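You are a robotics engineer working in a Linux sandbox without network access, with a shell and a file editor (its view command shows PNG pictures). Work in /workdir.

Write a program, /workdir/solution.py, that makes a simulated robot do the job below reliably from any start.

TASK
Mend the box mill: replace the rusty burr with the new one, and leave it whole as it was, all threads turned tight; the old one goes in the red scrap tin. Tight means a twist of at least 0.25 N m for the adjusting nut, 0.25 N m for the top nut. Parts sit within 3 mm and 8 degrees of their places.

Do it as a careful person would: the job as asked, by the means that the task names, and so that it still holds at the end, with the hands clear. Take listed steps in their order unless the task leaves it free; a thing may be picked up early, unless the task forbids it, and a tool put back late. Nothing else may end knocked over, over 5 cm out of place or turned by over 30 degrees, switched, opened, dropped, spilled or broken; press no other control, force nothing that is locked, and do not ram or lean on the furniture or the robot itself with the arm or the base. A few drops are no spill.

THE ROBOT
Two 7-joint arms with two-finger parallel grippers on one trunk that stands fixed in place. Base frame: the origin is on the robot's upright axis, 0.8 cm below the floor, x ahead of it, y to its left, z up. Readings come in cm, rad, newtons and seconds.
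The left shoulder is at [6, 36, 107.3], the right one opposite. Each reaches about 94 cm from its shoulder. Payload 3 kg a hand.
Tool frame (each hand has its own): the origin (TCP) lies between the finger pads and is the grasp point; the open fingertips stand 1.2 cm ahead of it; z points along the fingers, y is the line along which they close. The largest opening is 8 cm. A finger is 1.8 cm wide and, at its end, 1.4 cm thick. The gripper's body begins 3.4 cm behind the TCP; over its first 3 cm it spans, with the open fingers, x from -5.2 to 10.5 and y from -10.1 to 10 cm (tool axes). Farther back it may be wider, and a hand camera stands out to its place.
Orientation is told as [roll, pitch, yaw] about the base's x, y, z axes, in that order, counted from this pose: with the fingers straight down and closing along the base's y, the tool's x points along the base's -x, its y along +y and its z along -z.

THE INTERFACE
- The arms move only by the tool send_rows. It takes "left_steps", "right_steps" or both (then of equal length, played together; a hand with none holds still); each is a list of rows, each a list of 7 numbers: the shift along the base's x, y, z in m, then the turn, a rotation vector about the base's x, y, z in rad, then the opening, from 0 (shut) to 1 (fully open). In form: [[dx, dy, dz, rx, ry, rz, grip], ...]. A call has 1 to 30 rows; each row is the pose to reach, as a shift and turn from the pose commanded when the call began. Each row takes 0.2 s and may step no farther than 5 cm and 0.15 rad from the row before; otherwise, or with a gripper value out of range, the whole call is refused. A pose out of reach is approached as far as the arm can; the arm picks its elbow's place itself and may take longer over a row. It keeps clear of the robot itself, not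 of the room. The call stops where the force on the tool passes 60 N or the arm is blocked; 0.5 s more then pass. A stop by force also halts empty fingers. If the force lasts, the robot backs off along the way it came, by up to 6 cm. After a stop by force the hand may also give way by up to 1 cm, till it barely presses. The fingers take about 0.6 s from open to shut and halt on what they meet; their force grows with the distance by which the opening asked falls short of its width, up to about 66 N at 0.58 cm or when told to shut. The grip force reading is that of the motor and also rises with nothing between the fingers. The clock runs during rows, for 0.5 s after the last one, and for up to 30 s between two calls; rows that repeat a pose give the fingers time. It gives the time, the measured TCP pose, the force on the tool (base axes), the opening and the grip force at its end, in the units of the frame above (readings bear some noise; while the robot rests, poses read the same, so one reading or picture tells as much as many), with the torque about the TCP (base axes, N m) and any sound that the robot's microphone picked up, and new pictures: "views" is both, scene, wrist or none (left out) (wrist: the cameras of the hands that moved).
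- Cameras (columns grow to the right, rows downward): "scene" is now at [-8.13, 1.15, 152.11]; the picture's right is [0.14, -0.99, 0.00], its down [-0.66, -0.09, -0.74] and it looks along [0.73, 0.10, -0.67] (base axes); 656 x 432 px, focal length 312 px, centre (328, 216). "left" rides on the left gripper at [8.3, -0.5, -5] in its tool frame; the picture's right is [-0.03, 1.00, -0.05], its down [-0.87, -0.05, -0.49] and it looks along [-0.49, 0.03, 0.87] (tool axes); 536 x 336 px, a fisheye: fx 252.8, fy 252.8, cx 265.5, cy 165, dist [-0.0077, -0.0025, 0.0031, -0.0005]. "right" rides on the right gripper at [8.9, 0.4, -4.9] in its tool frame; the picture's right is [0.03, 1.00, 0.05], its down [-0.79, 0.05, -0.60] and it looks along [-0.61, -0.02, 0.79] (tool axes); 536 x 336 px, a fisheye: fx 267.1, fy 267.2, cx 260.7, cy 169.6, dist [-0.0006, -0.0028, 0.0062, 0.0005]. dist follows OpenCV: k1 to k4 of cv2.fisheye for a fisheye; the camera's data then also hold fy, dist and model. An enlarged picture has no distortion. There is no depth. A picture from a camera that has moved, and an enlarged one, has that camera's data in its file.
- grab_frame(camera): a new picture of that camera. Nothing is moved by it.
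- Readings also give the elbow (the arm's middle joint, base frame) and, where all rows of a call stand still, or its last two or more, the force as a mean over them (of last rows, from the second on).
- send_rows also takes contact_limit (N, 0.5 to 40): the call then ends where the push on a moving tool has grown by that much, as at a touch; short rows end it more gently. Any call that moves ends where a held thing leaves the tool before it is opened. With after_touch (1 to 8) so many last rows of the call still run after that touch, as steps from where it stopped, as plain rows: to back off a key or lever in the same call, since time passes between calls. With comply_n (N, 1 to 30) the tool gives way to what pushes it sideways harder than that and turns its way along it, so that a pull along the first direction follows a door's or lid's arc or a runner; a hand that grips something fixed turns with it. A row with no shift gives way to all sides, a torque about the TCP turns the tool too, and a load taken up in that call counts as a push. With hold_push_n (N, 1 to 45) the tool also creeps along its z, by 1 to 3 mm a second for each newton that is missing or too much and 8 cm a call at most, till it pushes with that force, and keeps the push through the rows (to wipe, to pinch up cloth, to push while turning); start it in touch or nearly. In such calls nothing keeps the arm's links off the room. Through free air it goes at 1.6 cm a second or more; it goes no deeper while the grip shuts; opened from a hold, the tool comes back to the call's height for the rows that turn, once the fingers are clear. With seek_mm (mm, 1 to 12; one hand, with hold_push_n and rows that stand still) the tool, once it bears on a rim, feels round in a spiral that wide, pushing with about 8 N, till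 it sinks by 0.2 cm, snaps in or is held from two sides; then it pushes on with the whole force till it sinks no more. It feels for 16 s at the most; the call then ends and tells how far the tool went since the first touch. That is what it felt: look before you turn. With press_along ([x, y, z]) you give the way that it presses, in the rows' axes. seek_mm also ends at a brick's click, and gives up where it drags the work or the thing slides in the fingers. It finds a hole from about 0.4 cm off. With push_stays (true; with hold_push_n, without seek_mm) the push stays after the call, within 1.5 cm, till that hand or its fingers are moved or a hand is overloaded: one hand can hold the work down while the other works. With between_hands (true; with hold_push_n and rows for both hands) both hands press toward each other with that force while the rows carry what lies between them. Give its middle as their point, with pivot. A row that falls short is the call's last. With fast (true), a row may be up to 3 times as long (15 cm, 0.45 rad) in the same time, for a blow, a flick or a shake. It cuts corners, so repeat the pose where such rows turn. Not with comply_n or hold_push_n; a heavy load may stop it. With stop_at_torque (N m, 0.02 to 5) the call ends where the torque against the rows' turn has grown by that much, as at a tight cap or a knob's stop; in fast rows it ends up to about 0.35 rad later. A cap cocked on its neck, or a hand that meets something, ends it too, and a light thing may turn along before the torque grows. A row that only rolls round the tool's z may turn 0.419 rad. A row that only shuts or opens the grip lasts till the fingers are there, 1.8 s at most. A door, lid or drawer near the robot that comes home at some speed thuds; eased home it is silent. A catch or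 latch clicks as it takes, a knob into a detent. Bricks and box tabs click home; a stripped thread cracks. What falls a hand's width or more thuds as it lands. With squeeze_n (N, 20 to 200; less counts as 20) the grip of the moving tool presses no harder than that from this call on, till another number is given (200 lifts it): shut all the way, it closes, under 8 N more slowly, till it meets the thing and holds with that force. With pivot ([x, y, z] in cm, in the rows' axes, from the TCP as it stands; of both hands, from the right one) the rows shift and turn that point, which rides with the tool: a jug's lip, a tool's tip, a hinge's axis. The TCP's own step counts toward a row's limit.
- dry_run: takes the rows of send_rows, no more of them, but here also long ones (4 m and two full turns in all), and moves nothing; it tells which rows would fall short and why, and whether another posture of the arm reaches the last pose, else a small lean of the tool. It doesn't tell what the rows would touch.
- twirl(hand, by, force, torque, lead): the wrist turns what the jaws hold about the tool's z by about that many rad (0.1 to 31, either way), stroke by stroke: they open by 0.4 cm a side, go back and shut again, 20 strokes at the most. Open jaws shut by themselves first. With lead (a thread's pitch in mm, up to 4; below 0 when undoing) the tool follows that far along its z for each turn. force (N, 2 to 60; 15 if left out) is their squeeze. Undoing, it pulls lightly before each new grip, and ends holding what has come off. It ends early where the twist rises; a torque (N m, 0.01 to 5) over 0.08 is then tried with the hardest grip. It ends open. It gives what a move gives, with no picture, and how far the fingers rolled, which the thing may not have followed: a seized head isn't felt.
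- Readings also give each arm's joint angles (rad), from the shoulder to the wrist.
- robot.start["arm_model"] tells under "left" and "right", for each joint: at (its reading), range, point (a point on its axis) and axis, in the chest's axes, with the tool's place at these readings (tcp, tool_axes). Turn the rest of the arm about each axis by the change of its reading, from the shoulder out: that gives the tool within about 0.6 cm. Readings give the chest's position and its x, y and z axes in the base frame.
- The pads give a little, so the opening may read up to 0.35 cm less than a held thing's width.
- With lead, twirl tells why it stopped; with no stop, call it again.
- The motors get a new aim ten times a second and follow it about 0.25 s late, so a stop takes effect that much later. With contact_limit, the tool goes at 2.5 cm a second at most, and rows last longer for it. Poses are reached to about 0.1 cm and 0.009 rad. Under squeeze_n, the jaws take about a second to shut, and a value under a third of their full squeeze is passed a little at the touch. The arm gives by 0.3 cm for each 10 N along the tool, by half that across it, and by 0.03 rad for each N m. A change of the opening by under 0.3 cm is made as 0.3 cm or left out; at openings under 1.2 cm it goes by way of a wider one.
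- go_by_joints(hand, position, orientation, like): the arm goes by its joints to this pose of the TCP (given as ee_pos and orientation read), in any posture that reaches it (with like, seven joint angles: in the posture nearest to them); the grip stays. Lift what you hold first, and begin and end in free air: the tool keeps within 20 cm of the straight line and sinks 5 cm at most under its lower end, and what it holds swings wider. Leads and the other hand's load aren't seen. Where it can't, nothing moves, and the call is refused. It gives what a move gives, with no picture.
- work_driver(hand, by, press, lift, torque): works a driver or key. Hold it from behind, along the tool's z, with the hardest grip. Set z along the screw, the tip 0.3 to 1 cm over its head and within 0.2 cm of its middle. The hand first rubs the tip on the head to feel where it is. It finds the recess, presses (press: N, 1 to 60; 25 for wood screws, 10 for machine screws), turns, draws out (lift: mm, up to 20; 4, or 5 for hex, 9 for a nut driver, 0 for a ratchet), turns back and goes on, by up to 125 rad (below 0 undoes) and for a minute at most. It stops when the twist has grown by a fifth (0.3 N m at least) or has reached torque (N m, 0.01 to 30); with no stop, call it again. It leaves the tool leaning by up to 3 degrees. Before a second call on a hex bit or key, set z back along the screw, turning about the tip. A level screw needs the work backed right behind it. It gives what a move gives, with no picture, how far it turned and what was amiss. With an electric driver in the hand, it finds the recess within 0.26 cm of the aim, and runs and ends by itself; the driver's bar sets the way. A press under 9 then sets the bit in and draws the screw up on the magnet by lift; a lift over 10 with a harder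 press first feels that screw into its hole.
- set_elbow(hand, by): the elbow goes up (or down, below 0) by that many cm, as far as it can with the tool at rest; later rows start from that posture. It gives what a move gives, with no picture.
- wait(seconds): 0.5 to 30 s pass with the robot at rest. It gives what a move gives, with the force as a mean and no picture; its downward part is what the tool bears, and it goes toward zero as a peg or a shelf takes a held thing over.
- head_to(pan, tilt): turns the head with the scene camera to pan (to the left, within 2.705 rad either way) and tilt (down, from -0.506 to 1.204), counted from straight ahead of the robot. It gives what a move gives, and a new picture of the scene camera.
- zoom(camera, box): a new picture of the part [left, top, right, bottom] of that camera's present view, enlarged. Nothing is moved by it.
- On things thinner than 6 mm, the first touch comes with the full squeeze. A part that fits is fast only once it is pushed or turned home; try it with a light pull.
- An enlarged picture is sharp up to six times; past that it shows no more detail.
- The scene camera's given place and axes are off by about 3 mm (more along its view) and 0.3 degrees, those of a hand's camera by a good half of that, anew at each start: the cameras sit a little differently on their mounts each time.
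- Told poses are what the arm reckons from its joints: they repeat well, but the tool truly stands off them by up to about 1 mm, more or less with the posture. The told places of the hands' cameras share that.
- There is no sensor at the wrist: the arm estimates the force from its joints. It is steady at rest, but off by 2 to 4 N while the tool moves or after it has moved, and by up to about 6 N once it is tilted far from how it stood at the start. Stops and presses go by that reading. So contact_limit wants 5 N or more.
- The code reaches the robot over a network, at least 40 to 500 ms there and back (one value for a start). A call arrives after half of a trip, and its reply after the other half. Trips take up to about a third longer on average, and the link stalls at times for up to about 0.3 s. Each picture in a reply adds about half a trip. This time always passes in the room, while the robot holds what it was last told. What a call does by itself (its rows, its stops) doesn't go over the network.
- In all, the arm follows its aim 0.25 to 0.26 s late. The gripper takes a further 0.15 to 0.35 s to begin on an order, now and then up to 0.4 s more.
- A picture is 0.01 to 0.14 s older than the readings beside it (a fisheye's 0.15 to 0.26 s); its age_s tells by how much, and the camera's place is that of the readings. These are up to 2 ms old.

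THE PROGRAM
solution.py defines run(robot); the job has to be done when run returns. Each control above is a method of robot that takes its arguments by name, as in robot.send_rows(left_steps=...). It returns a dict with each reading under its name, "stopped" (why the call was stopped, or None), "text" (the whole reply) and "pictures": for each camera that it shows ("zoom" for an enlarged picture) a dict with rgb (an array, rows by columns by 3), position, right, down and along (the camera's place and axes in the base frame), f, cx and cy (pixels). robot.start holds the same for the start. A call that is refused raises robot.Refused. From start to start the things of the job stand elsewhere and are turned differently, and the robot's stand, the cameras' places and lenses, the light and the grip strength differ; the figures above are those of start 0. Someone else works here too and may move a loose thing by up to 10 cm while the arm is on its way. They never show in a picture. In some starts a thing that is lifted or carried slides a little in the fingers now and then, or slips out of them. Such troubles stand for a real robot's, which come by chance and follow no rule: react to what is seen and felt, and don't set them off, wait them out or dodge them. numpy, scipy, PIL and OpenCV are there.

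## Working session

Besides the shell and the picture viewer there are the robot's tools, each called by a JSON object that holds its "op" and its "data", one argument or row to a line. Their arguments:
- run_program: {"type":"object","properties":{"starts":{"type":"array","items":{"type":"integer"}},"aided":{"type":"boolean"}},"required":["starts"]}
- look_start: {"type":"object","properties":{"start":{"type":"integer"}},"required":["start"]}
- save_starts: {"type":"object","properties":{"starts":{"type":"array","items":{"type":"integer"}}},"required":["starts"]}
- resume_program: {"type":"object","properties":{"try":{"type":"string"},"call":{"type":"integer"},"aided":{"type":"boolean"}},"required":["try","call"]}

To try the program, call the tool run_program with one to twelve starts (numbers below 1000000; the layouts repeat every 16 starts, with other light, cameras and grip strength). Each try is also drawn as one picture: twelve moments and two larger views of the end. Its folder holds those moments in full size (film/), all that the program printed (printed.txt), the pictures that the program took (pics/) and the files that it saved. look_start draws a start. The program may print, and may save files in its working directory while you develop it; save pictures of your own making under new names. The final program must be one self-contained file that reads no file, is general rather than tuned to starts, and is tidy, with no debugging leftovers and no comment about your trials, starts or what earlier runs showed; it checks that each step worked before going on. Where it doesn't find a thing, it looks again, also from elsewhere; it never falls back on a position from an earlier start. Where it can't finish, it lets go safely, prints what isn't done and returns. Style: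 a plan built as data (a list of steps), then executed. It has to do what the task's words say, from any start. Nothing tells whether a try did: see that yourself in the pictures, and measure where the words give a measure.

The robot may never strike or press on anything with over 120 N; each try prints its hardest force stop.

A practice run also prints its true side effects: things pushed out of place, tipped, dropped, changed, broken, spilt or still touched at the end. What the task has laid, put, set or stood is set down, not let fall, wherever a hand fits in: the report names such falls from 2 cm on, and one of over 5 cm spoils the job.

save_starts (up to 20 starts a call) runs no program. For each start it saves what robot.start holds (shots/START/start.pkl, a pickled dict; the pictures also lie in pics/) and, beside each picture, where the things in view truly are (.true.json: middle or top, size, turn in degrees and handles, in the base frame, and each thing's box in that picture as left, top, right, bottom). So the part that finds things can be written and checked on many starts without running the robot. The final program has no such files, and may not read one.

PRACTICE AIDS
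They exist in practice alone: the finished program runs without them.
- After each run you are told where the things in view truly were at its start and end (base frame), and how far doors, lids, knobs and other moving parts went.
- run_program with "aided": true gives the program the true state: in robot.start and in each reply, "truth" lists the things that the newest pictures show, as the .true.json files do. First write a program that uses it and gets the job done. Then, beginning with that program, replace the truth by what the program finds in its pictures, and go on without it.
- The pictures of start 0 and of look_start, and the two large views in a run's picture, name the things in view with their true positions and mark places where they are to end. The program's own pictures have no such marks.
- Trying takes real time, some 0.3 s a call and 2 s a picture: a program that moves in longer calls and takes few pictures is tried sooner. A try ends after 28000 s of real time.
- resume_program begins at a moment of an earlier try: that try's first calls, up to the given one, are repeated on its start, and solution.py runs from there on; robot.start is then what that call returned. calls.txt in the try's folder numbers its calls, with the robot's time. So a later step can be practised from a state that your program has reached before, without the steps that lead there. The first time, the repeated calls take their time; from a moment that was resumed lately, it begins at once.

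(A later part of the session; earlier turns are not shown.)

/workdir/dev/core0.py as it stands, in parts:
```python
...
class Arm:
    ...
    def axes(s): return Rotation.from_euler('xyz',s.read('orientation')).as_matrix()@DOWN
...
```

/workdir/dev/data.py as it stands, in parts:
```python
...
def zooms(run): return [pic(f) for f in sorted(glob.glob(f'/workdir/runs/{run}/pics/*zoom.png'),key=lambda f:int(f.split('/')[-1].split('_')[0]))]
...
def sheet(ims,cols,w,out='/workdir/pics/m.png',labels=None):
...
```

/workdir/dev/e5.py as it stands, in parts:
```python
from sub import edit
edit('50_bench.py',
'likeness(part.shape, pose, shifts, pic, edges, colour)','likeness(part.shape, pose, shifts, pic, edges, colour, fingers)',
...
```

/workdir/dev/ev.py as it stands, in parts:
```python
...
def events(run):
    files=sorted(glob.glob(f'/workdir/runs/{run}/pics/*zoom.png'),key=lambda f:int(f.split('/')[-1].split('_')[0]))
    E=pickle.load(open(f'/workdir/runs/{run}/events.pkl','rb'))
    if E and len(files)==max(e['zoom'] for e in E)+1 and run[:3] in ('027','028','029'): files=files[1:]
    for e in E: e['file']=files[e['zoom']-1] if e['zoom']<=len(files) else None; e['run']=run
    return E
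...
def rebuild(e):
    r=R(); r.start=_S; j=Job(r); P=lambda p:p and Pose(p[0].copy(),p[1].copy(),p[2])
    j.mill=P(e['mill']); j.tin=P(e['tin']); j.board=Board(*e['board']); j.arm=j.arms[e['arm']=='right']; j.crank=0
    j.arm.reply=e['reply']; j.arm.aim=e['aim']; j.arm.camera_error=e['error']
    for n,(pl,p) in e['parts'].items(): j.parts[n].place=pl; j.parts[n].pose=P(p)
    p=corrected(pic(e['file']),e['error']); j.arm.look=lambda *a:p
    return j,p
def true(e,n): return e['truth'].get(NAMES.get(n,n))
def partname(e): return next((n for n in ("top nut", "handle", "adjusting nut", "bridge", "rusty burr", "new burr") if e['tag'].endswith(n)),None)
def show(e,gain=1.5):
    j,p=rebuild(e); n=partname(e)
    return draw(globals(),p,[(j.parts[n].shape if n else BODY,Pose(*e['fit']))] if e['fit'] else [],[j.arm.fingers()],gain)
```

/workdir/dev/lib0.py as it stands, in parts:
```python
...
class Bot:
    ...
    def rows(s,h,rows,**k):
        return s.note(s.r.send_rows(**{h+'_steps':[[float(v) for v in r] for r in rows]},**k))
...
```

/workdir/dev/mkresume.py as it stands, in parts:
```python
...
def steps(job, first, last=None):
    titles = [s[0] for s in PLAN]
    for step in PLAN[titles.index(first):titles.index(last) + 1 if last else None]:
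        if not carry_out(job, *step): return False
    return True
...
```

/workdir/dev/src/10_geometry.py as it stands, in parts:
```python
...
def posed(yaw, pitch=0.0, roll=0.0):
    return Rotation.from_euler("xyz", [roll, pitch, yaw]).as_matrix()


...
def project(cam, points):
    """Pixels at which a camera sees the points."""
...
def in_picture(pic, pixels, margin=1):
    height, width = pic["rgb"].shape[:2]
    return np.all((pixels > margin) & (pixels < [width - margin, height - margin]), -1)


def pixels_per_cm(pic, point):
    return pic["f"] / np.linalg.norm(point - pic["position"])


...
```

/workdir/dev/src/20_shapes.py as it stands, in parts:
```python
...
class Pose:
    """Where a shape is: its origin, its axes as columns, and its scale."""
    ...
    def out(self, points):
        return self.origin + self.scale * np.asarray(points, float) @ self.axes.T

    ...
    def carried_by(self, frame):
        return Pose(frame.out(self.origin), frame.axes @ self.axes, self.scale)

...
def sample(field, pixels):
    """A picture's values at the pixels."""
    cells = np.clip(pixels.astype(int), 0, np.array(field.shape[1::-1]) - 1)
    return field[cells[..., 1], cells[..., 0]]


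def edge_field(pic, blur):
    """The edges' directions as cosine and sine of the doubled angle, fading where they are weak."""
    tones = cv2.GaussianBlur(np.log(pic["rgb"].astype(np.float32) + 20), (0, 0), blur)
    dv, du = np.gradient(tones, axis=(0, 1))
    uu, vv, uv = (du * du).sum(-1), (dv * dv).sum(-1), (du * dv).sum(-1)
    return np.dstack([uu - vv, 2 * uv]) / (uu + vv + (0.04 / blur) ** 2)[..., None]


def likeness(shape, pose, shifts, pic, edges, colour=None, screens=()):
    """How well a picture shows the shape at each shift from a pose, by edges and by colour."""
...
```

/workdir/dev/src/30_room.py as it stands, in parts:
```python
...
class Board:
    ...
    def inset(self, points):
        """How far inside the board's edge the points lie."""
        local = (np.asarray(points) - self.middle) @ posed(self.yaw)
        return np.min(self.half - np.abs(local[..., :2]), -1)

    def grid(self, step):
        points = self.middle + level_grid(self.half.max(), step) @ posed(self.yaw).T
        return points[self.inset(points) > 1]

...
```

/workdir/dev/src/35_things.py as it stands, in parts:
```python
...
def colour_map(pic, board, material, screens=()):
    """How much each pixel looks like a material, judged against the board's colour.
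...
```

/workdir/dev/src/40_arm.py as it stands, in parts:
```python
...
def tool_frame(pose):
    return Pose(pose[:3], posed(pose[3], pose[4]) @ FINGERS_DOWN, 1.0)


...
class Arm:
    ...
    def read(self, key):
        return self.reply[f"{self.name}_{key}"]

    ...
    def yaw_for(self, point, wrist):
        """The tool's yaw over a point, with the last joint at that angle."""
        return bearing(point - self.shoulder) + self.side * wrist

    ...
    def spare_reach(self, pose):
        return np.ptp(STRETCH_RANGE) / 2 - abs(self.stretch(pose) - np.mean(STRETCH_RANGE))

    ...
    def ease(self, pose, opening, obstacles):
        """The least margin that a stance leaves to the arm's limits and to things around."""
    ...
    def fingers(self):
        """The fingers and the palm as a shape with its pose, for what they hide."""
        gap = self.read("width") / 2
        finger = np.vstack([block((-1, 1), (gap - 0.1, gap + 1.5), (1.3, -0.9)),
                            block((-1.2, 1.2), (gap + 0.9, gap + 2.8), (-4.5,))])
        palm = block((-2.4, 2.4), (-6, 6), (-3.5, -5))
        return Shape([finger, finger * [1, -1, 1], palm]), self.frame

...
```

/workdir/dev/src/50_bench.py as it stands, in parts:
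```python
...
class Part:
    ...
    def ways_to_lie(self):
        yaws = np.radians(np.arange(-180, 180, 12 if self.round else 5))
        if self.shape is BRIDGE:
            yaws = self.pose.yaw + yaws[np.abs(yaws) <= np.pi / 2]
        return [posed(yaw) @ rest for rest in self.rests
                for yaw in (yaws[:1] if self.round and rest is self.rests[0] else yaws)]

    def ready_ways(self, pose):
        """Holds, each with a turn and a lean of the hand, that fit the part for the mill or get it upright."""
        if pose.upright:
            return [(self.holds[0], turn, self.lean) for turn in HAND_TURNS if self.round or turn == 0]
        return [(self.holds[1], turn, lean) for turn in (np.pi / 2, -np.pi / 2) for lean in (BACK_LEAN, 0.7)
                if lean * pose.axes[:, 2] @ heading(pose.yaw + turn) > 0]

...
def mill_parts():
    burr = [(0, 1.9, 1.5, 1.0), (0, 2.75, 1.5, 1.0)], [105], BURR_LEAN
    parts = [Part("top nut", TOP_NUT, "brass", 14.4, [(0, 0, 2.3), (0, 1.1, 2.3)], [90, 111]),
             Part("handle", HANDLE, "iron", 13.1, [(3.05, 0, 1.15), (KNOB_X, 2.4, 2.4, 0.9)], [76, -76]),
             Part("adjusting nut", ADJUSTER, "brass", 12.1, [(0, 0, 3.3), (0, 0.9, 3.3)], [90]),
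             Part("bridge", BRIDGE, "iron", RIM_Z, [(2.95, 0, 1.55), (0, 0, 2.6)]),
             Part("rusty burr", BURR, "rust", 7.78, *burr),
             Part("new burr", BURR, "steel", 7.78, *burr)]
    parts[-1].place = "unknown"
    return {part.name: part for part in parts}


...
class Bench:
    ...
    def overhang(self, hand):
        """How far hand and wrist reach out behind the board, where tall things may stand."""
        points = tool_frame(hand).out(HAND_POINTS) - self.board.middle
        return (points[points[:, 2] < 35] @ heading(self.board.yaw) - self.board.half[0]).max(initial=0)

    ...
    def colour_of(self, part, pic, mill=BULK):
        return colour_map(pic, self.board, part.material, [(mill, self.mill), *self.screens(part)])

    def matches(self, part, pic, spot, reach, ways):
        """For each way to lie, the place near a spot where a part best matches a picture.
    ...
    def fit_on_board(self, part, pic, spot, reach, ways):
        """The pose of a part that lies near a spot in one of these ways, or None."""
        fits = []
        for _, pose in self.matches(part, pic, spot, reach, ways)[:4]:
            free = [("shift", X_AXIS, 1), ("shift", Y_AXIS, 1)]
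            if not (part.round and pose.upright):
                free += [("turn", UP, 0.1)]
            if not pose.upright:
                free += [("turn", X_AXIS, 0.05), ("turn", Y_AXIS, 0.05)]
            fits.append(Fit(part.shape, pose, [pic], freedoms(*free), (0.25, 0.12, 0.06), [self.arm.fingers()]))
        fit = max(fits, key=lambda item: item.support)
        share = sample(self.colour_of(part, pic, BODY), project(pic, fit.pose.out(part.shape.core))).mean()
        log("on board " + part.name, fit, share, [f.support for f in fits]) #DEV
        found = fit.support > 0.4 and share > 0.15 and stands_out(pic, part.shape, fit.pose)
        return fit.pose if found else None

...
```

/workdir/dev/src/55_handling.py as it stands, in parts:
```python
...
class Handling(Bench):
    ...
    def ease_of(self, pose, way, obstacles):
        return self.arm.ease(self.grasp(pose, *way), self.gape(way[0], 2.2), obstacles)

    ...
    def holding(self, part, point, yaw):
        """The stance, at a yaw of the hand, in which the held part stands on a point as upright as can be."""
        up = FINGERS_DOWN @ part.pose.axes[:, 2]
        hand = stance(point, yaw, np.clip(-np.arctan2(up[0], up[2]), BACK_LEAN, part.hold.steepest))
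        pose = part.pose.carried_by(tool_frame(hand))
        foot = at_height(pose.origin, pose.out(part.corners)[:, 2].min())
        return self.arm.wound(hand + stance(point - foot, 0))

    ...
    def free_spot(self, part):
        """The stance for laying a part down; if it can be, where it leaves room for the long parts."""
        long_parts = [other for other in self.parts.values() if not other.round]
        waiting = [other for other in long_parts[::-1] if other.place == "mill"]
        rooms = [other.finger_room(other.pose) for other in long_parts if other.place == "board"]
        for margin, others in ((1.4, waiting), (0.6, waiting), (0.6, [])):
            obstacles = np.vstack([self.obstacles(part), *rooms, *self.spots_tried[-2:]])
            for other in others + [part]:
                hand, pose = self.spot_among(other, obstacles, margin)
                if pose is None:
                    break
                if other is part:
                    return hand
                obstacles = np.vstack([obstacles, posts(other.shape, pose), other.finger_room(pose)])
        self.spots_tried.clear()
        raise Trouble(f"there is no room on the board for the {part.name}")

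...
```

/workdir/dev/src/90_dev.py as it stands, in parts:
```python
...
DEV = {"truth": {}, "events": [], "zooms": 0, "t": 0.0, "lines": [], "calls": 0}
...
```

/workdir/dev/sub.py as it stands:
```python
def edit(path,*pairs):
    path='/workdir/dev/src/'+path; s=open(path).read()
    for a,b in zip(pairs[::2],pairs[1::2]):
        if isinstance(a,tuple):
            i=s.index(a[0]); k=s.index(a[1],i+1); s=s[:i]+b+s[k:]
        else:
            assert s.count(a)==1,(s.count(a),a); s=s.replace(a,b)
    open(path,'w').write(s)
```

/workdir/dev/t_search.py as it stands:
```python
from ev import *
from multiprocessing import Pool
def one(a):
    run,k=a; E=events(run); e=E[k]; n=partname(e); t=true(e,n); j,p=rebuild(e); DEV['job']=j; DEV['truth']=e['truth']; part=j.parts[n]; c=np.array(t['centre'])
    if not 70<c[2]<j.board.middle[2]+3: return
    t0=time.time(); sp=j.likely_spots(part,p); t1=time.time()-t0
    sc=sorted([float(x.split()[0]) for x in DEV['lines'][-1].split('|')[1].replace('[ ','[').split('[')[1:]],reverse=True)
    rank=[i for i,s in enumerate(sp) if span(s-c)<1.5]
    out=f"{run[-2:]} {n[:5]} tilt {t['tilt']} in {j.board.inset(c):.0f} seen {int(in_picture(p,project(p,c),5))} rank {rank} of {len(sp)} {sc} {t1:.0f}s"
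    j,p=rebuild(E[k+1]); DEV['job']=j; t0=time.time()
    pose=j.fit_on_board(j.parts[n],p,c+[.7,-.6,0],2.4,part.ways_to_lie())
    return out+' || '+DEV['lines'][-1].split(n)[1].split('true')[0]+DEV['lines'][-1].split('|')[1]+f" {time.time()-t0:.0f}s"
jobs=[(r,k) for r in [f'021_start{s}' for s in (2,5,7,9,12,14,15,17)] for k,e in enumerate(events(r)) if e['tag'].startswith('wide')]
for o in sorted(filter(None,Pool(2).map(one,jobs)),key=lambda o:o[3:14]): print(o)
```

```bash
cd /workdir; grep -v '^    ' runs/031_start8/log.txt | grep -v '\] mill sup' | cut -c1-190 | tail -n +76 | head -34; cd dev; sed -i "s/run\[:3\] in ('027','028','029')/run[:3]>='027'/" ev.py; python3 - <<'E'
from ev import *
E=events('031_start8')
L=[e for e in E if e['tag'].startswith('on board top')][1:]
sheet([show(e,1.2) for e in L],4,350,labels=[e['call'] for e in L])
E
```

```text
[427 t1024 z42] on mill handle sup 0.62 yaw -65.6 tilt 6.6 err [ 0.11 -0.1  -0.01] true yaw -66.0 tilt 8 | 
[427 t1024 z42] on mill handle sup 0.70 yaw -65.6 tilt 7.8 err [ 0.12 -0.13 -0.09] true yaw -66.0 tilt 8 | 
[427 t1024 z42] == put on the top nut | 
[427 t1024 z42] grasp top nut true [71.7, 11.3, 78.2] [76.6, 79.9] tilt 148 | -0.41 [0.   1.04 2.08 0.72] 2.95 0.72
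[431 t1039 z43] on board top nut sup 0.43 yaw -23.0 tilt 90.3 err [-0.16  0.03  0.09] true yaw 53.0 tilt 148 | 0.93 [0.43]
[440 t1060 z43] set down top nut true [65.3, 17.4, 78.2] [76.7, 79.8] tilt 153 | 0.02
[444 t1067 z44] spots | [ 0.68 66.09 16.72]
[446 t1070 z45] on board top nut sup 0.45 yaw -84.5 tilt 89.9 err [-0.11 -0.03  0.09] true yaw 81.0 tilt 148 | 1.0 [0.4  0.41 0.45 0.39]
[446 t1070 z45] grasp top nut true [66.0, 16.7, 78.2] [76.7, 79.7] tilt 148 | 4.53 [0.   1.1  2.3  0.72] -1.57 0.7
[449 t1078 z46] on board top nut sup 0.39 yaw -85.6 tilt 90.2 err [ 0.3  -0.24  0.09] true yaw 81.0 tilt 148 | 1.0 [0.39]
[451 t1081 z47] spots | [ 0.64 65.94 16.71]
[453 t1083 z48] on board top nut sup 0.50 yaw -85.9 tilt 89.9 err [-0.11 -0.17  0.09] true yaw 81.0 tilt 148 | 1.0 [0.46 0.5  0.4  0.39]
[453 t1083 z48] grasp top nut true [66.0, 16.7, 78.2] [76.7, 79.7] tilt 148 | 4.53 [0.   1.1  2.3  0.72] -1.57 0.7
[456 t1092 z49] on board top nut sup 0.38 yaw -87.0 tilt 89.8 err [ 0.25 -0.25  0.1 ] true yaw 81.0 tilt 148 | 1.0 [0.38]
[466 t1124 z49] set down top nut true [76.4, -25.3, 78.3] [76.8, 79.7] tilt 89 | -0.28
[471 t1136 z50] spots | [  0.8   76.3  -25.29] [  0.33  68.04 -26.19]
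[473 t1139 z51] on board top nut sup 0.70 yaw 36.9 tilt 88.9 err [ 0.1  -0.    0.01] true yaw -143.0 tilt 88 | 0.99 [0.7  0.58 0.43 0.6 ]
[473 t1139 z51] grasp top nut true [76.3, -25.3, 78.3] [76.8, 79.8] tilt 88 | 1.08 [0.   1.04 2.08 0.72] 0.0 0.0
[476 t1151 z52] on board top nut sup 0.88 yaw 35.5 tilt 88.3 err [0.04 0.03 0.02] true yaw -143.0 tilt 88 | 1.0 [0.88]
[485 t1175 z52] set down top nut true [64.3, 17.7, 78.3] [76.8, 79.8] tilt 90 | -0.0
[489 t1186 z53] spots | [ 0.83 64.29 17.76]
[491 t1188 z54] on board top nut sup 0.82 yaw 14.5 tilt 89.6 err [ 0.07 -0.02 -0.  ] true yaw -164.0 tilt 88 | 1.0 [0.82 0.73 0.73 0.54]
[491 t1188 z54] grasp top nut true [64.3, 17.7, 78.3] [76.8, 79.8] tilt 88 | 4.04 [0.   1.1  2.3  0.72] 1.57 -0.35
[494 t1199 z55] on board top nut sup 0.79 yaw 13.0 tilt 89.7 err [ 0.08  0.04 -0.  ] true yaw -164.0 tilt 88 | 1.0 [0.79]
[499 t1209 z55] TROUBLE there is no room on the board for the top nut / put on the top nut true [64.3, 17.7, 81.3] [79.8, 82.8] tilt 88 | 
[500 t1225 z55] == put on the top nut | 
[500 t1225 z55] TROUBLE there is no room on the board for the top nut / put on the top nut true [64.4, 17.7, 96.2] [94.7, 97.7] tilt 88 | 
[501 t1235 z55] == put on the top nut | 
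[501 t1235 z55] TROUBLE there is no room on the board for the top nut / put on the top nut true [64.4, 17.7, 96.2] [94.7, 97.7] tilt 88 | 
[502 t1245 z55] == put on the top nut | 
[502 t1245 z55] TROUBLE there is no room on the board for the top nut / put on the top nut true [64.4, 17.7, 96.2] [94.7, 97.7] tilt 88 | 
[503 t1255 z55] == put on the top nut | 
[503 t1255 z55] TROUBLE there is no room on the board for the top nut / put on the top nut true [64.4, 17.7, 96.2] [94.7, 97.7] tilt 88 | 
[504 t1265 z55] == put on the top nut | 
```

View /workdir/pics/m.png

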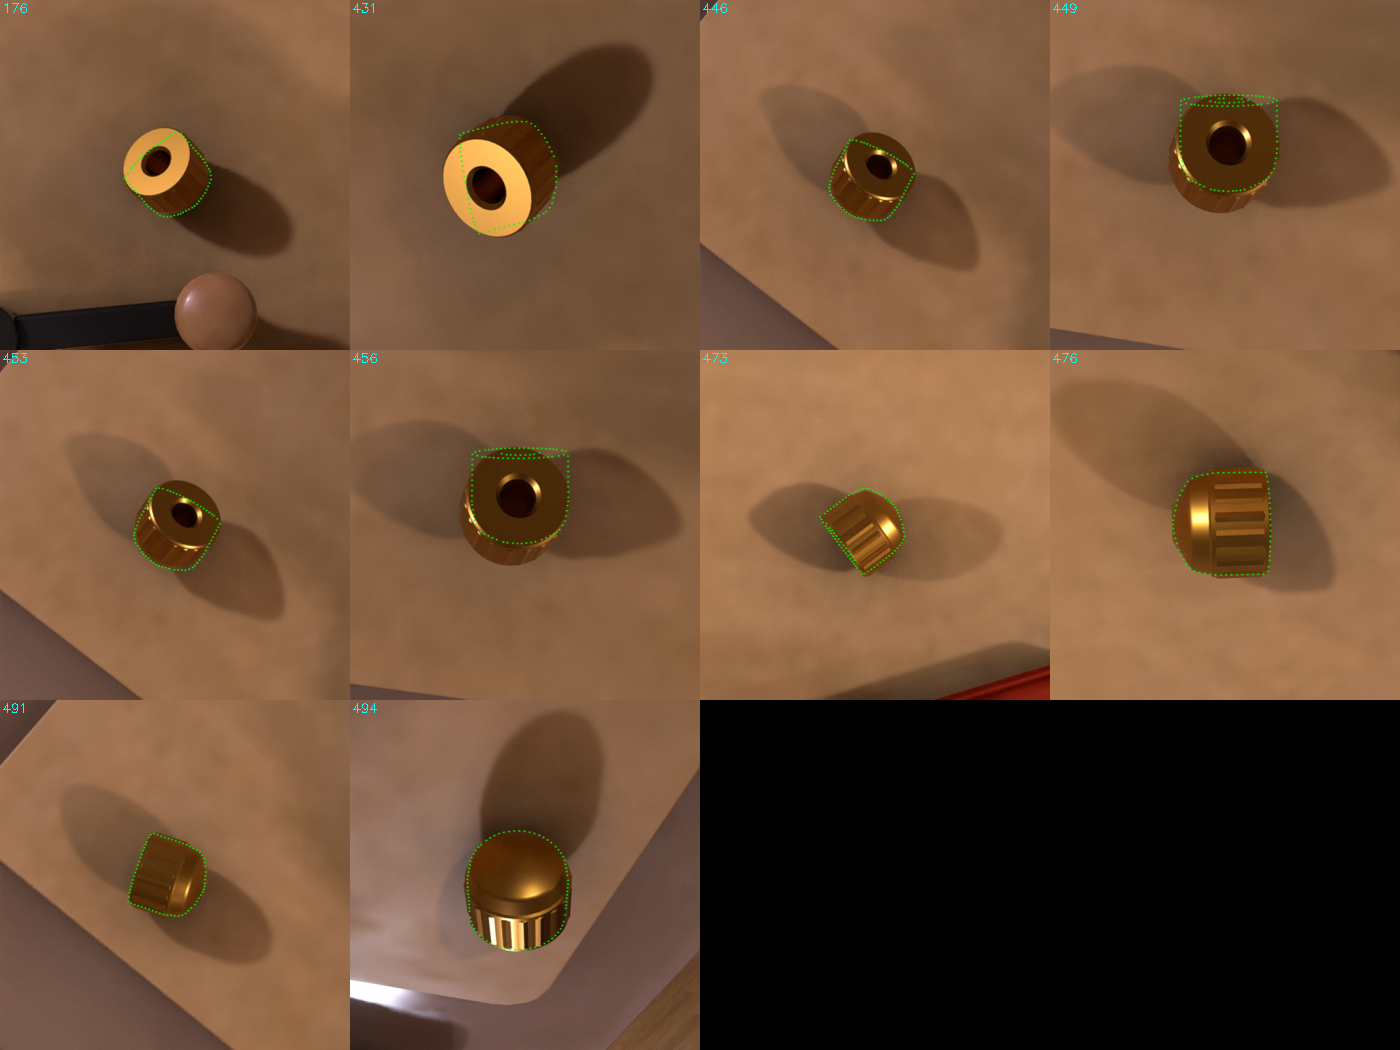

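```bash
cd /workdir/dev; python3 - <<'E'
from ev import *
E=events('031_start8'); e=[e for e in E if e['call']==499][0]
j,p=rebuild(e); j.overview=zooms('024_start8')[0]; part=j.parts['top nut']; part.hold=part.holds[1]; arm=j.arm
print(j.board.middle,j.board.yaw,j.board.half,j.mill.origin,j.tin.origin)
obstacles=j.obstacles(part); rows=[]
lying = part.pose.carried_by(tool_frame(j.holding(part, np.zeros(3), 0.0)))
print(lying.axes, part.ready_ways(lying))
bare = colour_map(j.overview, j.board, "board")
for point in j.board.grid(3):
    for wrist in np.arange(-3.1,1.71,.6):
        place=Pose(point,posed(arm.yaw_for(point,wrist)),1.); pose=lying.carried_by(place); hand=j.holding(part,point,place.yaw)
        rows.append([arm.spare_reach(hand)>.6,j.overhang(hand)<1.4,arm.ease(hand,4.4,obstacles)>.6,max(j.ease_of(pose,w,obstacles) for w in part.ready_ways(pose))>.6,sample(bare,project(j.overview,point))>.7, j.board.inset(point)>2.7])
R_=np.array(rows); print(R_.mean(0),R_.all(1).sum(),[np.delete(R_,k,1).all(1).sum() for k in range(6)])
E
```

```text
[73.45 -6.54 77.22] -0.10471975511965978 [14.6 30.4] [68.5  -3.57 77.22] [ 67.33 -29.31  77.22]
[[-0.    0.88 -0.48]
 [-1.    0.    0.  ]
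 [ 0.    0.48  0.88]] [(Hold(x=0, z=1.1, width=2.3, steepest=0.72), 1.5707963267948966, -0.35), (Hold(x=0, z=1.1, width=2.3, steepest=0.72), -1.5707963267948966, 0.7)]
[0.47 0.48 0.04 0.11 0.77 0.78] 0 [np.int64(0), np.int64(4), np.int64(27), np.int64(22), np.int64(0), np.int64(0)]
```

```bash
cd /workdir/dev; python3 - <<'E'
from sub import edit
edit('50_bench.py','[90, 111])','[90, 111, 148, 170])')
edit('55_handling.py','''np.zeros(3), 0.0)))
''','''np.zeros(3), 0.0)))
            lying.axes = posed(lying.yaw) if lying.axes[2, 2] > 0.8 else lying.axes
''','(0.6, waiting), (0.6, [])):','(0.6, waiting), (0.6, []), (0.0, [])):')
from ev import *
E=events('031_start8'); e=[e for e in E if e['call']==499][0]
j,p=rebuild(e); j.overview=zooms('024_start8')[0]; part=j.parts['top nut']; part.hold=part.holds[1]
t0=time.time(); print(j.free_spot(part),time.time()-t0)
for e in [e for e in E if e['tag'].startswith('on board top')]:
    j,p=rebuild(e); DEV['job']=j; DEV['truth']=e['truth']; part=j.parts['top nut']
    j.fit_on_board(part,p,np.array(true(e,'top nut')['centre']),2.4,part.ways_to_lie()); print(DEV['lines'][-1][:170])
E
cd ..; python3 - <<'E'
s=open('dev/exp_rec.py').read()
s='''
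def experiment(job, key):
    job.parts["top nut"].place = "unknown"
    if steps(job, "put on the top nut", "tighten the top nut"):
        job.first_yaw += 0.3
        steps(job, "see that the mill stands as it did")
'''
open('dev/exp_rec2.py','w').write(s)
E
python3 dev/mkresume.py dev/exp_rec2.py 031_start8:427:024_start8
```

```text
[67.74 10.63 78.81  2.55  0.72] 2.121074914932251
[0 t0 z0] on board top nut sup 0.71 yaw 48.5 tilt 89.5 err [ 0.31 -0.34  0.1 ] true yaw 171.0 tilt 0 | 0.99 [0.61 0.71 0.69 0.63]
[0 t0 z0] on board top nut sup 0.81 yaw -10.1 tilt 148.9 err [ 0.04 -0.05  0.05] true yaw 53.0 tilt 148 | 0.91 [0.81 0.78 0.7  0.65]
[0 t0 z0] on board top nut sup 0.82 yaw -2.1 tilt 149.3 err [0.   0.07 0.05] true yaw 53.0 tilt 148 | 0.9 [0.82 0.79 0.7  0.69]
[0 t0 z0] on board top nut sup 0.76 yaw -107.0 tilt 148.7 err [0.05 0.01 0.06] true yaw 81.0 tilt 148 | 0.94 [0.67 0.69 0.49 0.76]
[0 t0 z0] on board top nut sup 0.63 yaw -98.2 tilt 148.7 err [-0.04 -0.15  0.06] true yaw 81.0 tilt 148 | 1.0 [0.63 0.47 0.63 0.47]
[0 t0 z0] on board top nut sup 0.76 yaw -107.3 tilt 148.5 err [ 0.04 -0.09  0.06] true yaw 81.0 tilt 148 | 0.95 [0.73 0.76 0.52 0.69]
[0 t0 z0] on board top nut sup 0.61 yaw -116.6 tilt 149.4 err [-0.03  0.01  0.05] true yaw 81.0 tilt 148 | 1.0 [0.61 0.59 0.48 0.5 ]
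[0 t0 z0] on board top nut sup 0.71 yaw 36.8 tilt 88.9 err [ 0.1  -0.    0.01] true yaw -143.0 tilt 88 | 0.99 [0.71 0.62 0.42 0.57]
[0 t0 z0] on board top nut sup 0.87 yaw 35.4 tilt 89.1 err [0.04 0.04 0.01] true yaw -143.0 tilt 88 | 1.0 [0.87 0.6  0.62 0.38]
[0 t0 z0] on board top nut sup 0.82 yaw 14.5 tilt 89.6 err [ 0.07 -0.02 -0.  ] true yaw -164.0 tilt 88 | 1.0 [0.82 0.75 0.73 0.54]
[0 t0 z0] on board top nut sup 0.78 yaw 22.7 tilt 89.9 err [ 0.07  0.03 -0.01] true yaw -164.0 tilt 88 | 1.0 [0.77 0.78 0.56 0.65]
031_start8:427:024_start8 1024.2 grasp top nut
```

```bash
cd /workdir; grep -h -o 'TROUBLE.*' runs/016*/log.txt runs/024*/log.txt runs/026*/log.txt runs/028*/log.txt | cut -c1-150 | uniq | head -40; grep -l slipped runs/0{16,24,26,28}*/log.txt; grep -h -B1 'TROUBLE the part slipped' runs/0{24,26,28}*/log.txt | grep '^    ' | cut -c1-150
```

```text
TROUBLE the part slipped out of the fingers / put in the new burr true [61.6, 32.7, 79.3] [77.6, 80.9] tilt 0 | 
TROUBLE the left arm did not get where it was sent / put in the new burr true [61.6, 32.7, 79.3] [77.6, 80.9] tilt 0 | 
TROUBLE the top nut is not tight / tighten the top nut true [74.3, 22.0, 93.9] [92.7, 95.0] tilt 0 | 
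TROUBLE the top nut is not tight / tighten the top nut true [70.9, 2.0, 90.9] [89.9, 91.9] tilt 0 | 
TROUBLE the top nut is not tight / tighten the top nut true [75.9, -7.4, 92.2] [91.1, 93.3] tilt 0 | 
TROUBLE the part slipped out of the fingers / put on the adjusting nut true [84.3, 32.5, 76.8] [76.4, 77.3] tilt 0 | 
TROUBLE the part slipped out of the fingers / put on the adjusting nut true [82.3, 29.3, 76.8] [76.4, 77.3] tilt 0 | 
TROUBLE the part slipped out of the fingers / put on the top nut true [69.2, 23.3, 77.3] [76.4, 78.3] tilt 0 | 
TROUBLE the top nut is not tight / tighten the top nut true [71.0, 16.8, 93.9] [92.8, 95.0] tilt 0 | 
TROUBLE the adjusting nut is not tight / tighten the adjusting nut true [68.5, -3.7, 88.9] [88.5, 89.4] tilt 0 | 
TROUBLE the part slipped out of the fingers / put the rusty burr in the scrap tin true [65.9, -10.7, 78.8] [78.0, 79.7] tilt 0 | 
TROUBLE the left arm did not get where it was sent / put in the new burr true [61.0, 10.3, 98.2] [96.4, 99.9] tilt 0 | 
TROUBLE the hand met something on its way down / put in the new burr true [53.7, 39.0, 84.2] [82.5, 86.0] tilt 0 | 
TROUBLE the left arm did not get where it was sent / put in the new burr true [64.9, 37.4, 98.1] [96.4, 99.9] tilt 0 | 
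TROUBLE the left arm did not get where it was sent / put in the new burr true [64.7, 37.8, 98.2] [96.4, 100.0] tilt 1 | 
TROUBLE the left arm did not get where it was sent / put on the bridge true [70.7, 1.3, 78.5] [78.0, 78.9] tilt 0 | 
TROUBLE the fingers did not close on the adjusting nut / put on the adjusting nut true [70.0, -17.2, 77.7] [77.2, 78.1] tilt 0 | 
TROUBLE the part slipped out of the fingers / take off the handle true [55.6, 35.0, 79.4] [77.4, 81.4] tilt 78 | 
TROUBLE the part slipped out of the fingers / take off the adjusting nut true [62.3, 40.9, 78.5] [78.0, 79.1] tilt 0 | 
TROUBLE the part slipped out of the fingers / take off the bridge true [62.9, 16.9, 90.5] [90.0, 91.0] tilt 0 | 
TROUBLE the hand cannot get at the handle / put on the handle true [56.2, 35.0, 79.3] [77.2, 81.5] tilt 76 | 
TROUBLE the part slipped out of the fingers / put in the new burr true [65.1, -6.0, 78.8] [77.2, 80.4] tilt 0 | 
TROUBLE the part slipped out of the fingers / put on the bridge true [74.2, 31.6, 77.7] [77.2, 78.1] tilt 0 | 
TROUBLE the part slipped out of the fingers / put on the top nut true [73.3, 36.2, 77.5] [76.4, 78.7] tilt 0 | 
runs/016_start10/log.txt
runs/016_start4/log.txt
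runs/024_start0/log.txt
runs/026_start0/log.txt
runs/026_start12/log.txt
runs/026_start14/log.txt
    154 t395.0 n24 p[62.9, 16.92, 92.48] d[ 0.   -0.   -6.68] o[-0.003, 0.684, 2.957] F[2.5, -0.4, -1.4] Tz-0.11 w0.8 q7 -1.218 e[ 23  32 135] {'conta
    79 t199.5 n30 p[58.18, 32.21, 91.22] d[-0.    0.01  6.29] o[0.0, 0.0, -1.323] F[-0.8, -0.5, 1.4] Tz0.04 w0.0 q7 -1.23 e[ 19  36 137] {'contact_lim
    120 t333.1 n30 p[62.33, 40.91, 86.77] d[ 0.02 -0.    1.5 ] o[0.0, 0.0, 1.183] F[1.1, 0.1, 0.9] Tz0.1 w0.0 q7 1.087 e[ 25  37 134] {'contact_limit'
    133 t366.7 n15 p[63.75, 13.95, 94.97] d[-0.01  0.01 -2.11] o[0.004, 0.002, -1.278] F[0.9, -1.6, 0.5] Tz0.02 w0.0 q7 -0.803 e[ 24  32 134] {'contac
    163 t473.6 n2 p[65.19, -6.01, 83.5] d[-0.01  0.01  0.  ] o[0.002, 0.682, 2.748] F[1.6, -2.2, -0.4] Tz0.09 w0.0 q7 -1.534 e[ 30  21 124] {} STOP st
    196 t551.4 n2 p[73.13, 29.33, 81.65] d[-0.06  0.01 -0.03] o[0.002, 0.002, -1.958] F[0.8, 0.1, 0.2] Tz-0.01 w0.0 q7 -1.728 e[ 33  37 125] {} STOP s
    289 t743.4 n14 p[73.36, 36.19, 89.05] d[-4.1  15.95 -9.34] o[-0.002, 0.002, -1.73] F[-0.5, 0.1, 0.7] Tz-0.03 w0.0 q7 -1.625 e[ 30  39 129] {} STOP
```

```bash
cd /workdir/dev; cat > t_up.py <<'E'
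from ev import *
from multiprocessing import Pool
def one(a):
    run,k=a; e=events(run)[k]; n=partname(e); t=true(e,n); j,p=rebuild(e); DEV['job']=j; DEV['truth']=e['truth']; part=j.parts[n]; c=np.array(t['centre'])
    if not 70<c[2]<j.board.middle[2]+3 or not in_picture(p,project(p,c),60): return
    W=part.ways_to_lie(); r=[]
    for ways in [W[:1],W[1:]]:
        j.fit_on_board(part,p,c+[.4,-.3,0],1.2,ways); l=DEV['lines'][-1]; pose=Pose(*DEV['events'][-1]['fit'])
        lk=likeness(part.shape,pose,np.zeros((1,3)),p,edge_field(p,max(1.0,0.04*pixels_per_cm(p,c))),None,[j.arm.fingers()])[0]
        m=np.zeros(p['rgb'].shape[:2],np.uint8)
        for s in part.shape.solids: cv2.fillConvexPoly(m,cv2.convexHull(project(p,pose.out(s)).astype(np.int32)),1)
        col=(j.colour_of(part,p)>.5)&(cv2.dilate(m,np.ones((61,61),np.uint8))>0)
        r+=[float(l.split('sup ')[1].split()[0]),lk,(col&(m>0)).sum()/(col|(m>0)).sum()]
    return n,t['tilt'],run[:3]+run[9:],round(e['aim'][2]-c[2]),np.round(r,2),round(np.degrees(np.arccos(pose.axes[2,2])))
runs=[os.path.basename(r) for r in sorted(glob.glob('../runs/02[1468]*')+glob.glob('../runs/03*'))]
jobs=[(r,k) for r in runs for k,e in enumerate(events(r)) if e['tag'].startswith(('on board','close')) and e['tag'].endswith('top nut')]
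for o in sorted(filter(None,Pool(2).map(one,jobs)),key=lambda o:(o[1],o[3])): print(*o)
E
python3 t_up.py
```

```text
top nut 0 02410 7 [0.82 0.87 0.94 0.67 0.81 0.91] 90
top nut 0 0242 7 [0.68 0.87 0.93 0.57 0.77 0.9 ] 90
top nut 0 0247 7 [0.82 0.85 0.96 0.67 0.78 0.9 ] 90
top nut 0 0248 7 [0.66 0.79 0.91 0.76 0.77 0.89] 89
top nut 0 02614 7 [0.8  0.79 0.9  0.59 0.71 0.85] 90
top nut 0 02614 7 [0.77 0.83 0.89 0.6  0.76 0.84] 90
top nut 0 0263 7 [0.66 0.84 0.94 0.67 0.83 0.93] 90
top nut 0 0265 7 [0.8  0.86 0.82 0.75 0.74 0.77] 90
top nut 0 0289 7 [0.64 0.74 0.87 0.73 0.77 0.84] 90
top nut 0 0318 7 [0.61 0.86 0.84 0.74 0.8  0.82] 89
top nut 0 0244 8 [0.56 0.8  0.9  0.8  0.85 0.89] 90
top nut 0 02612 8 [0.73 0.82 0.93 0.71 0.76 0.92] 90
top nut 0 02615 8 [0.79 0.84 0.91 0.71 0.79 0.88] 89
top nut 0 0269 8 [0.64 0.74 0.82 0.68 0.78 0.79] 90
top nut 0 0289 8 [0.75 0.78 0.83 0.66 0.76 0.78] 89
top nut 0 0289 8 [0.85 0.8  0.8  0.66 0.61 0.75] 90
top nut 0 0309 8 [0.75 0.77 0.82 0.69 0.78 0.78] 90
top nut 0 0289 19 [0.88 0.83 0.8  0.62 0.65 0.74] 90
top nut 0 02614 21 [0.68 0.78 0.85 0.55 0.65 0.8 ] 89
top nut 88 0318 7 [0.49 0.6  0.84 0.87 0.87 0.93] 89
top nut 88 0318 8 [0.75 0.48 0.87 0.77 0.74 0.91] 90
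top nut 88 0318 18 [0.6  0.59 0.85 0.77 0.83 0.9 ] 89
top nut 88 0318 18 [0.73 0.64 0.89 0.82 0.84 0.95] 90
top nut 88 02112 22 [0.71 0.57 0.86 0.78 0.73 0.92] 90
top nut 88 02112 22 [0.74 0.64 0.86 0.88 0.78 0.93] 89
top nut 88 02112 22 [0.66 0.51 0.84 0.74 0.7  0.86] 90
top nut 88 02115 23 [0.6  0.61 0.67 0.76 0.76 0.71] 89
top nut 88 02115 23 [0.56 0.51 0.69 0.77 0.72 0.73] 88
top nut 88 02115 23 [0.71 0.59 0.63 0.74 0.78 0.67] 90
top nut 88 02117 23 [0.66 0.51 0.69 0.75 0.62 0.73] 90
top nut 88 02117 23 [0.62 0.54 0.69 0.64 0.74 0.71] 88
top nut 88 02117 23 [0.52 0.49 0.67 0.65 0.69 0.7 ] 89
top nut 111 0215 21 [0.69 0.51 0.79 0.72 0.66 0.86] 111
top nut 111 0215 21 [0.48 0.54 0.8  0.65 0.52 0.83] 90
top nut 111 0215 21 [0.6  0.47 0.79 0.81 0.72 0.85] 112
top nut 148 0318 8 [0.55 0.53 0.68 0.82 0.91 0.84] 149
top nut 148 0318 8 [0.45 0.72 0.68 0.62 0.69 0.83] 149
top nut 148 0318 8 [0.5  0.71 0.69 0.63 0.71 0.83] 149
top nut 148 0318 19 [0.28 0.53 0.45 0.8  0.91 0.86] 149
top nut 148 0318 19 [0.51 0.54 0.69 0.72 0.7  0.88] 149
top nut 148 0318 19 [0.51 0.54 0.69 0.73 0.71 0.87] 149
```

```bash
cd /workdir/dev; python3 - <<'E'
from sub import edit
edit('50_bench.py','''        fits = []
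        for _, pose in self.matches(part, pic, spot, reach, ways)[:4]:
''','''        guesses, fits = [pose for _, pose in self.matches(part, pic, spot, reach, ways)], []
        edges, fingers = edge_field(pic, max(1.0, 0.04 * pixels_per_cm(pic, spot))), [self.arm.fingers()]
        for pose in guesses[:4] + [pose for pose in guesses[4:] if pose.upright][:1]:
''','''(0.25, 0.12, 0.06), [self.arm.fingers()]))
        fit = max(fits, key=lambda item: item.support)
''','''(0.25, 0.12, 0.06), fingers))
        fit = max(fits, key=lambda item: item.support + 2 * likeness(
            part.shape, item.pose, np.zeros((1, 3)), pic, edges, screens=fingers)[0])
''')
E
python3 t_search.py 2>&1 | sed 's/\[[0-9., ]*\] [0-9]*s ||/||/' | cut -c1-130; cd ..; python3 dev/mkresume.py dev/exp_rec2.py 031_start8:427:024_start8
```

```text
12 adjus tilt 90 in -2 seen 0 rank [] of 0 ||  sup 0.49 yaw -178.0 tilt 91.2 err [-0.29 -1.98  1.03]  0.0 [0.49 0.49 0.49 0.49 0.1
t2 bridg tilt 0 in 7 seen 1 rank [0, 1, 3] of 4 ||  sup 0.50 yaw 4.5 tilt 0.0 err [ 0.   -0.03 -0.01]  1.0 [0.5  0.47 0.22 0.17 0.
14 bridg tilt 180 in 10 seen 1 rank [0, 1, 2] of 3 ||  sup 0.63 yaw -169.5 tilt 0.0 err [0.03 0.07 0.  ]  1.0 [0.63 0.61 0.25 0.22
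15 bridg tilt 0 in 10 seen 1 rank [0, 1, 2] of 3 ||  sup 0.49 yaw -125.9 tilt 0.0 err [ 0.02 -0.04  0.  ]  1.0 [0.49 0.22 0.29 0.2
15 bridg tilt 0 in 12 seen 1 rank [0, 1, 2] of 3 ||  sup 0.65 yaw 6.1 tilt 0.0 err [0.1  0.16 0.  ]  1.0 [0.65 0.41 0.33 0.27 0.29
17 bridg tilt 180 in 0 seen 1 rank [0, 1] of 2 ||  sup 0.58 yaw 84.5 tilt 0.0 err [-0.01  0.06  0.  ]  1.0 [0.58 0.51 0.28 0.31 0.
t2 handl tilt 76 in -7 seen 1 rank [0] of 1 ||  sup 0.59 yaw -117.1 tilt 81.1 err [ 0.14 -0.12 -0.11]  0.97 [0.51 0.59 0.23 0.36 0
t5 handl tilt 76 in 5 seen 1 rank [0, 1] of 4 ||  sup 0.62 yaw 154.2 tilt 76.3 err [-0.15 -0.21  0.12]  0.89 [0.62 0.35 0.54 0.41 
t9 handl tilt 75 in 2 seen 0 rank [] of 1 ||  sup 0.62 yaw 65.0 tilt 80.3 err [-0.06 -0.05  0.32]  0.72 [0.62 0.27 0.26 0.33 0.24]
12 handl tilt 0 in 8 seen 1 rank [0, 1] of 2 ||  sup 0.75 yaw -111.5 tilt 0.0 err [-0.04  0.03 -0.03]  0.93 [0.77 0.75 0.51 0.19 0
17 handl tilt 49 in -1 seen 1 rank [] of 0 ||  sup 0.44 yaw 93.2 tilt 0.0 err [-0.94  0.05  0.1 ]  0.84 [0.39 0.32 0.34 0.44 0.29]
t2 new b tilt 0 in 3 seen 1 rank [0] of 4 ||  sup 0.76 yaw -180.0 tilt 0.0 err [-0.08  0.03 -0.04]  0.83 [0.76 0.34 0.28 0.23] 1s
t2 new b tilt 0 in 8 seen 1 rank [1] of 4 ||  sup 0.72 yaw -180.0 tilt 0.0 err [ 0.03  0.02 -0.04]  0.74 [0.72 0.31 0.31 0.28] 1s
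t2 new b tilt 105 in 7 seen 1 rank [1] of 4 ||  sup 0.52 yaw 56.6 tilt 106.2 err [-0.01 -0.04  0.13]  0.71 [0.52 0.44 0.29 0.27 0.
t5 new b tilt 0 in 9 seen 1 rank [0] of 4 ||  sup 0.71 yaw -180.0 tilt 0.0 err [0.01 0.01 0.02]  0.72 [0.71 0.28 0.35 0.27] 1s
t7 new b tilt 0 in 6 seen 1 rank [0] of 4 ||  sup 0.67 yaw -180.0 tilt 0.0 err [-0.   -0.06 -0.05]  0.74 [0.67 0.23 0.28 0.28] 1s
t7 new b tilt 105 in 5 seen 1 rank [0] of 4 ||  sup 0.59 yaw 160.7 tilt 106.6 err [-0.04  0.02  0.01]  0.84 [0.59 0.37 0.3  0.31 0
t9 new b tilt 0 in 14 seen 1 rank [0] of 4 ||  sup 0.82 yaw -180.0 tilt 0.0 err [-0.12 -0.05  0.02]  0.77 [0.82 0.27 0.38 0.21] 1s
t9 new b tilt 0 in 13 seen 1 rank [0] of 4 ||  sup 0.85 yaw -180.0 tilt 0.0 err [-0.04 -0.05  0.02]  0.71 [0.85 0.26 0.24 0.23] 1s
t9 new b tilt 105 in 10 seen 1 rank [0] of 4 ||  sup 0.66 yaw 166.7 tilt 103.6 err [-0.11 -0.06  0.18]  0.63 [0.66 0.33 0.3  0.31 
12 new b tilt 0 in 1 seen 1 rank [] of 4 ||  sup 0.45 yaw -142.3 tilt 106.3 err [ 2.74 -2.1  -0.4 ]  0.1 [0.45 0.22 0.38 0.14 0.04
14 new b tilt 0 in 7 seen 1 rank [0] of 4 ||  sup 0.70 yaw -180.0 tilt 0.0 err [-0.02  0.02 -0.03]  0.87 [0.7  0.24 0.3  0.17] 1s
14 new b tilt 0 in 7 seen 1 rank [0] of 4 ||  sup 0.69 yaw -180.0 tilt 0.0 err [ 0.05  0.   -0.03]  0.85 [0.69 0.21 0.24 0.2 ] 1s
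14 new b tilt 0 in 7 seen 1 rank [0] of 4 ||  sup 0.76 yaw -180.0 tilt 0.0 err [-0.02 -0.05 -0.03]  0.81 [0.76 0.27 0.2  0.21] 1s
17 new b tilt 105 in 5 seen 1 rank [1] of 4 ||  sup 0.64 yaw 168.5 tilt 106.9 err [-0.02 -0.04  0.05]  0.42 [0.64 0.49 0.36 0.39] 
17 rusty tilt 105 in 10 seen 1 rank [0] of 3 ||  sup 0.73 yaw 163.8 tilt 106.0 err [-0.03  0.    0.08]  0.99 [0.73 0.54 0.41 0.33 
t5 top n tilt 111 in 13 seen 1 rank [0] of 1 ||  sup 0.87 yaw 2.6 tilt 111.2 err [-0.09  0.04 -0.01]  1.0 [0.87 0.61 0.59 0.71 0.4
12 top n tilt 88 in -4 seen 0 rank [0] of 1 ||  sup 0.78 yaw 175.9 tilt 89.7 err [-0.05  0.07  0.06]  1.0 [0.78 0.78 0.7  0.5 ] 2s
15 top n tilt 88 in -10 seen 0 rank [] of 0 ||  sup 0.78 yaw 23.9 tilt 89.4 err [-0.02 -0.04  0.02]  1.0 [0.78 0.61 0.74 0.7 ] 3s
17 top n tilt 88 in -2 seen 1 rank [0] of 1 ||  sup 0.68 yaw 74.3 tilt 88.9 err [ 0.08  0.08 -0.06]  0.83 [0.68 0.68 0.52 0.5 ] 3s
031_start8:427:024_start8 1024.2 grasp top nut
```

{"op": "resume_program", "data": {
  "try": "031_start8",
  "call": 427,
  "aided": true
}}

```text
start 8: the program ran to its end; ended at 1754 s after 310 calls; force stops 0; side effects: mill nut is still touched; picture: runs/032_start8/film.png
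truly, at the start (base frame, cm): wooden box mill middle [68.0, -3.8, 84.5], turned -68.0 degrees; new burr middle [60.1, -17.1, 78.7], turned 64.0 degrees; mill bridge middle [68.4, -3.6, 88.0], turned -68.0 degrees; box mill handle middle [69.7, -6.9, 91.1], turned -68.0 degrees; adjusting nut middle [68.4, -3.6, 88.9], turned -68.0 degrees; top nut middle [68.4, -3.6, 91.6], turned 28.0 degrees; rusty burr middle [68.4, -3.6, 86.0], turned -68.0 degrees; red scrap tin top [67.3, -29.3, 77.6], turned 106.0 degrees; measure button middle [66.9, 32.4, 79.1], slid to -0.0 (shut 0.0, open 0.3); red scrap tin middle [67.3, -29.3, 78.0], turned 16.0 degrees; laser measure middle [68.7, 31.9, 77.5], turned -14.0 degrees; mending board middle [74.1, -7.7, 76.6], turned -96.0 degrees
truly, at the end (base frame, cm): wooden box mill middle [68.2, -3.6, 84.5], turned -69.0 degrees; new burr middle [68.6, -3.5, 86.0], turned -38.0 degrees; mill bridge middle [68.5, -3.5, 88.0], turned -69.0 degrees; box mill handle middle [71.0, -11.5, 78.4], turned -21.0 degrees; adjusting nut middle [68.6, -3.4, 88.9], turned 89.0 degrees; top nut middle [68.6, -3.6, 93.2], turned -45.0 degrees; rusty burr middle [67.5, -29.2, 79.1], turned -90.0 degrees; red scrap tin top [67.4, -29.3, 77.6], turned 106.0 degrees; mending board middle [74.2, -7.7, 76.6], turned -96.0 degrees; red scrap tin middle [67.4, -29.3, 78.0], turned 16.0 degrees; measure button middle [66.9, 32.4, 79.1], slid to -0.0 (shut 0.0, open 0.3); laser measure middle [68.7, 31.9, 77.5], turned -14.0 degrees; box mill leaflet middle [104.0, -18.4, 89.4], turned -91.0 degrees; glass water bottle middle [98.5, 25.2, 91.9], turned 19.0 degrees; bottle stopper middle [98.5, 25.2, 107.6], turned 19.0 degrees
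truly, parts that move: measure button slides from 0 (shut) to 3 (open) mm: -0 at the start, -0 to -0 on the way, -0 at the end
put on the top nut: the top nut does not go down the spindle
put on the top nut: the top nut does not go down the spindle
put on the top nut: the top nut does not go down the spindle
put on the top nut: the top nut does not go down the spindle
put on the top nut: the top nut does not go down the spindle
put on the top nut: the top nut does not go down the spindle
put on the top nut: the top nut does not go down the spindle
t 1754 calls 737 zooms 54 real 1974 cpu 56
```

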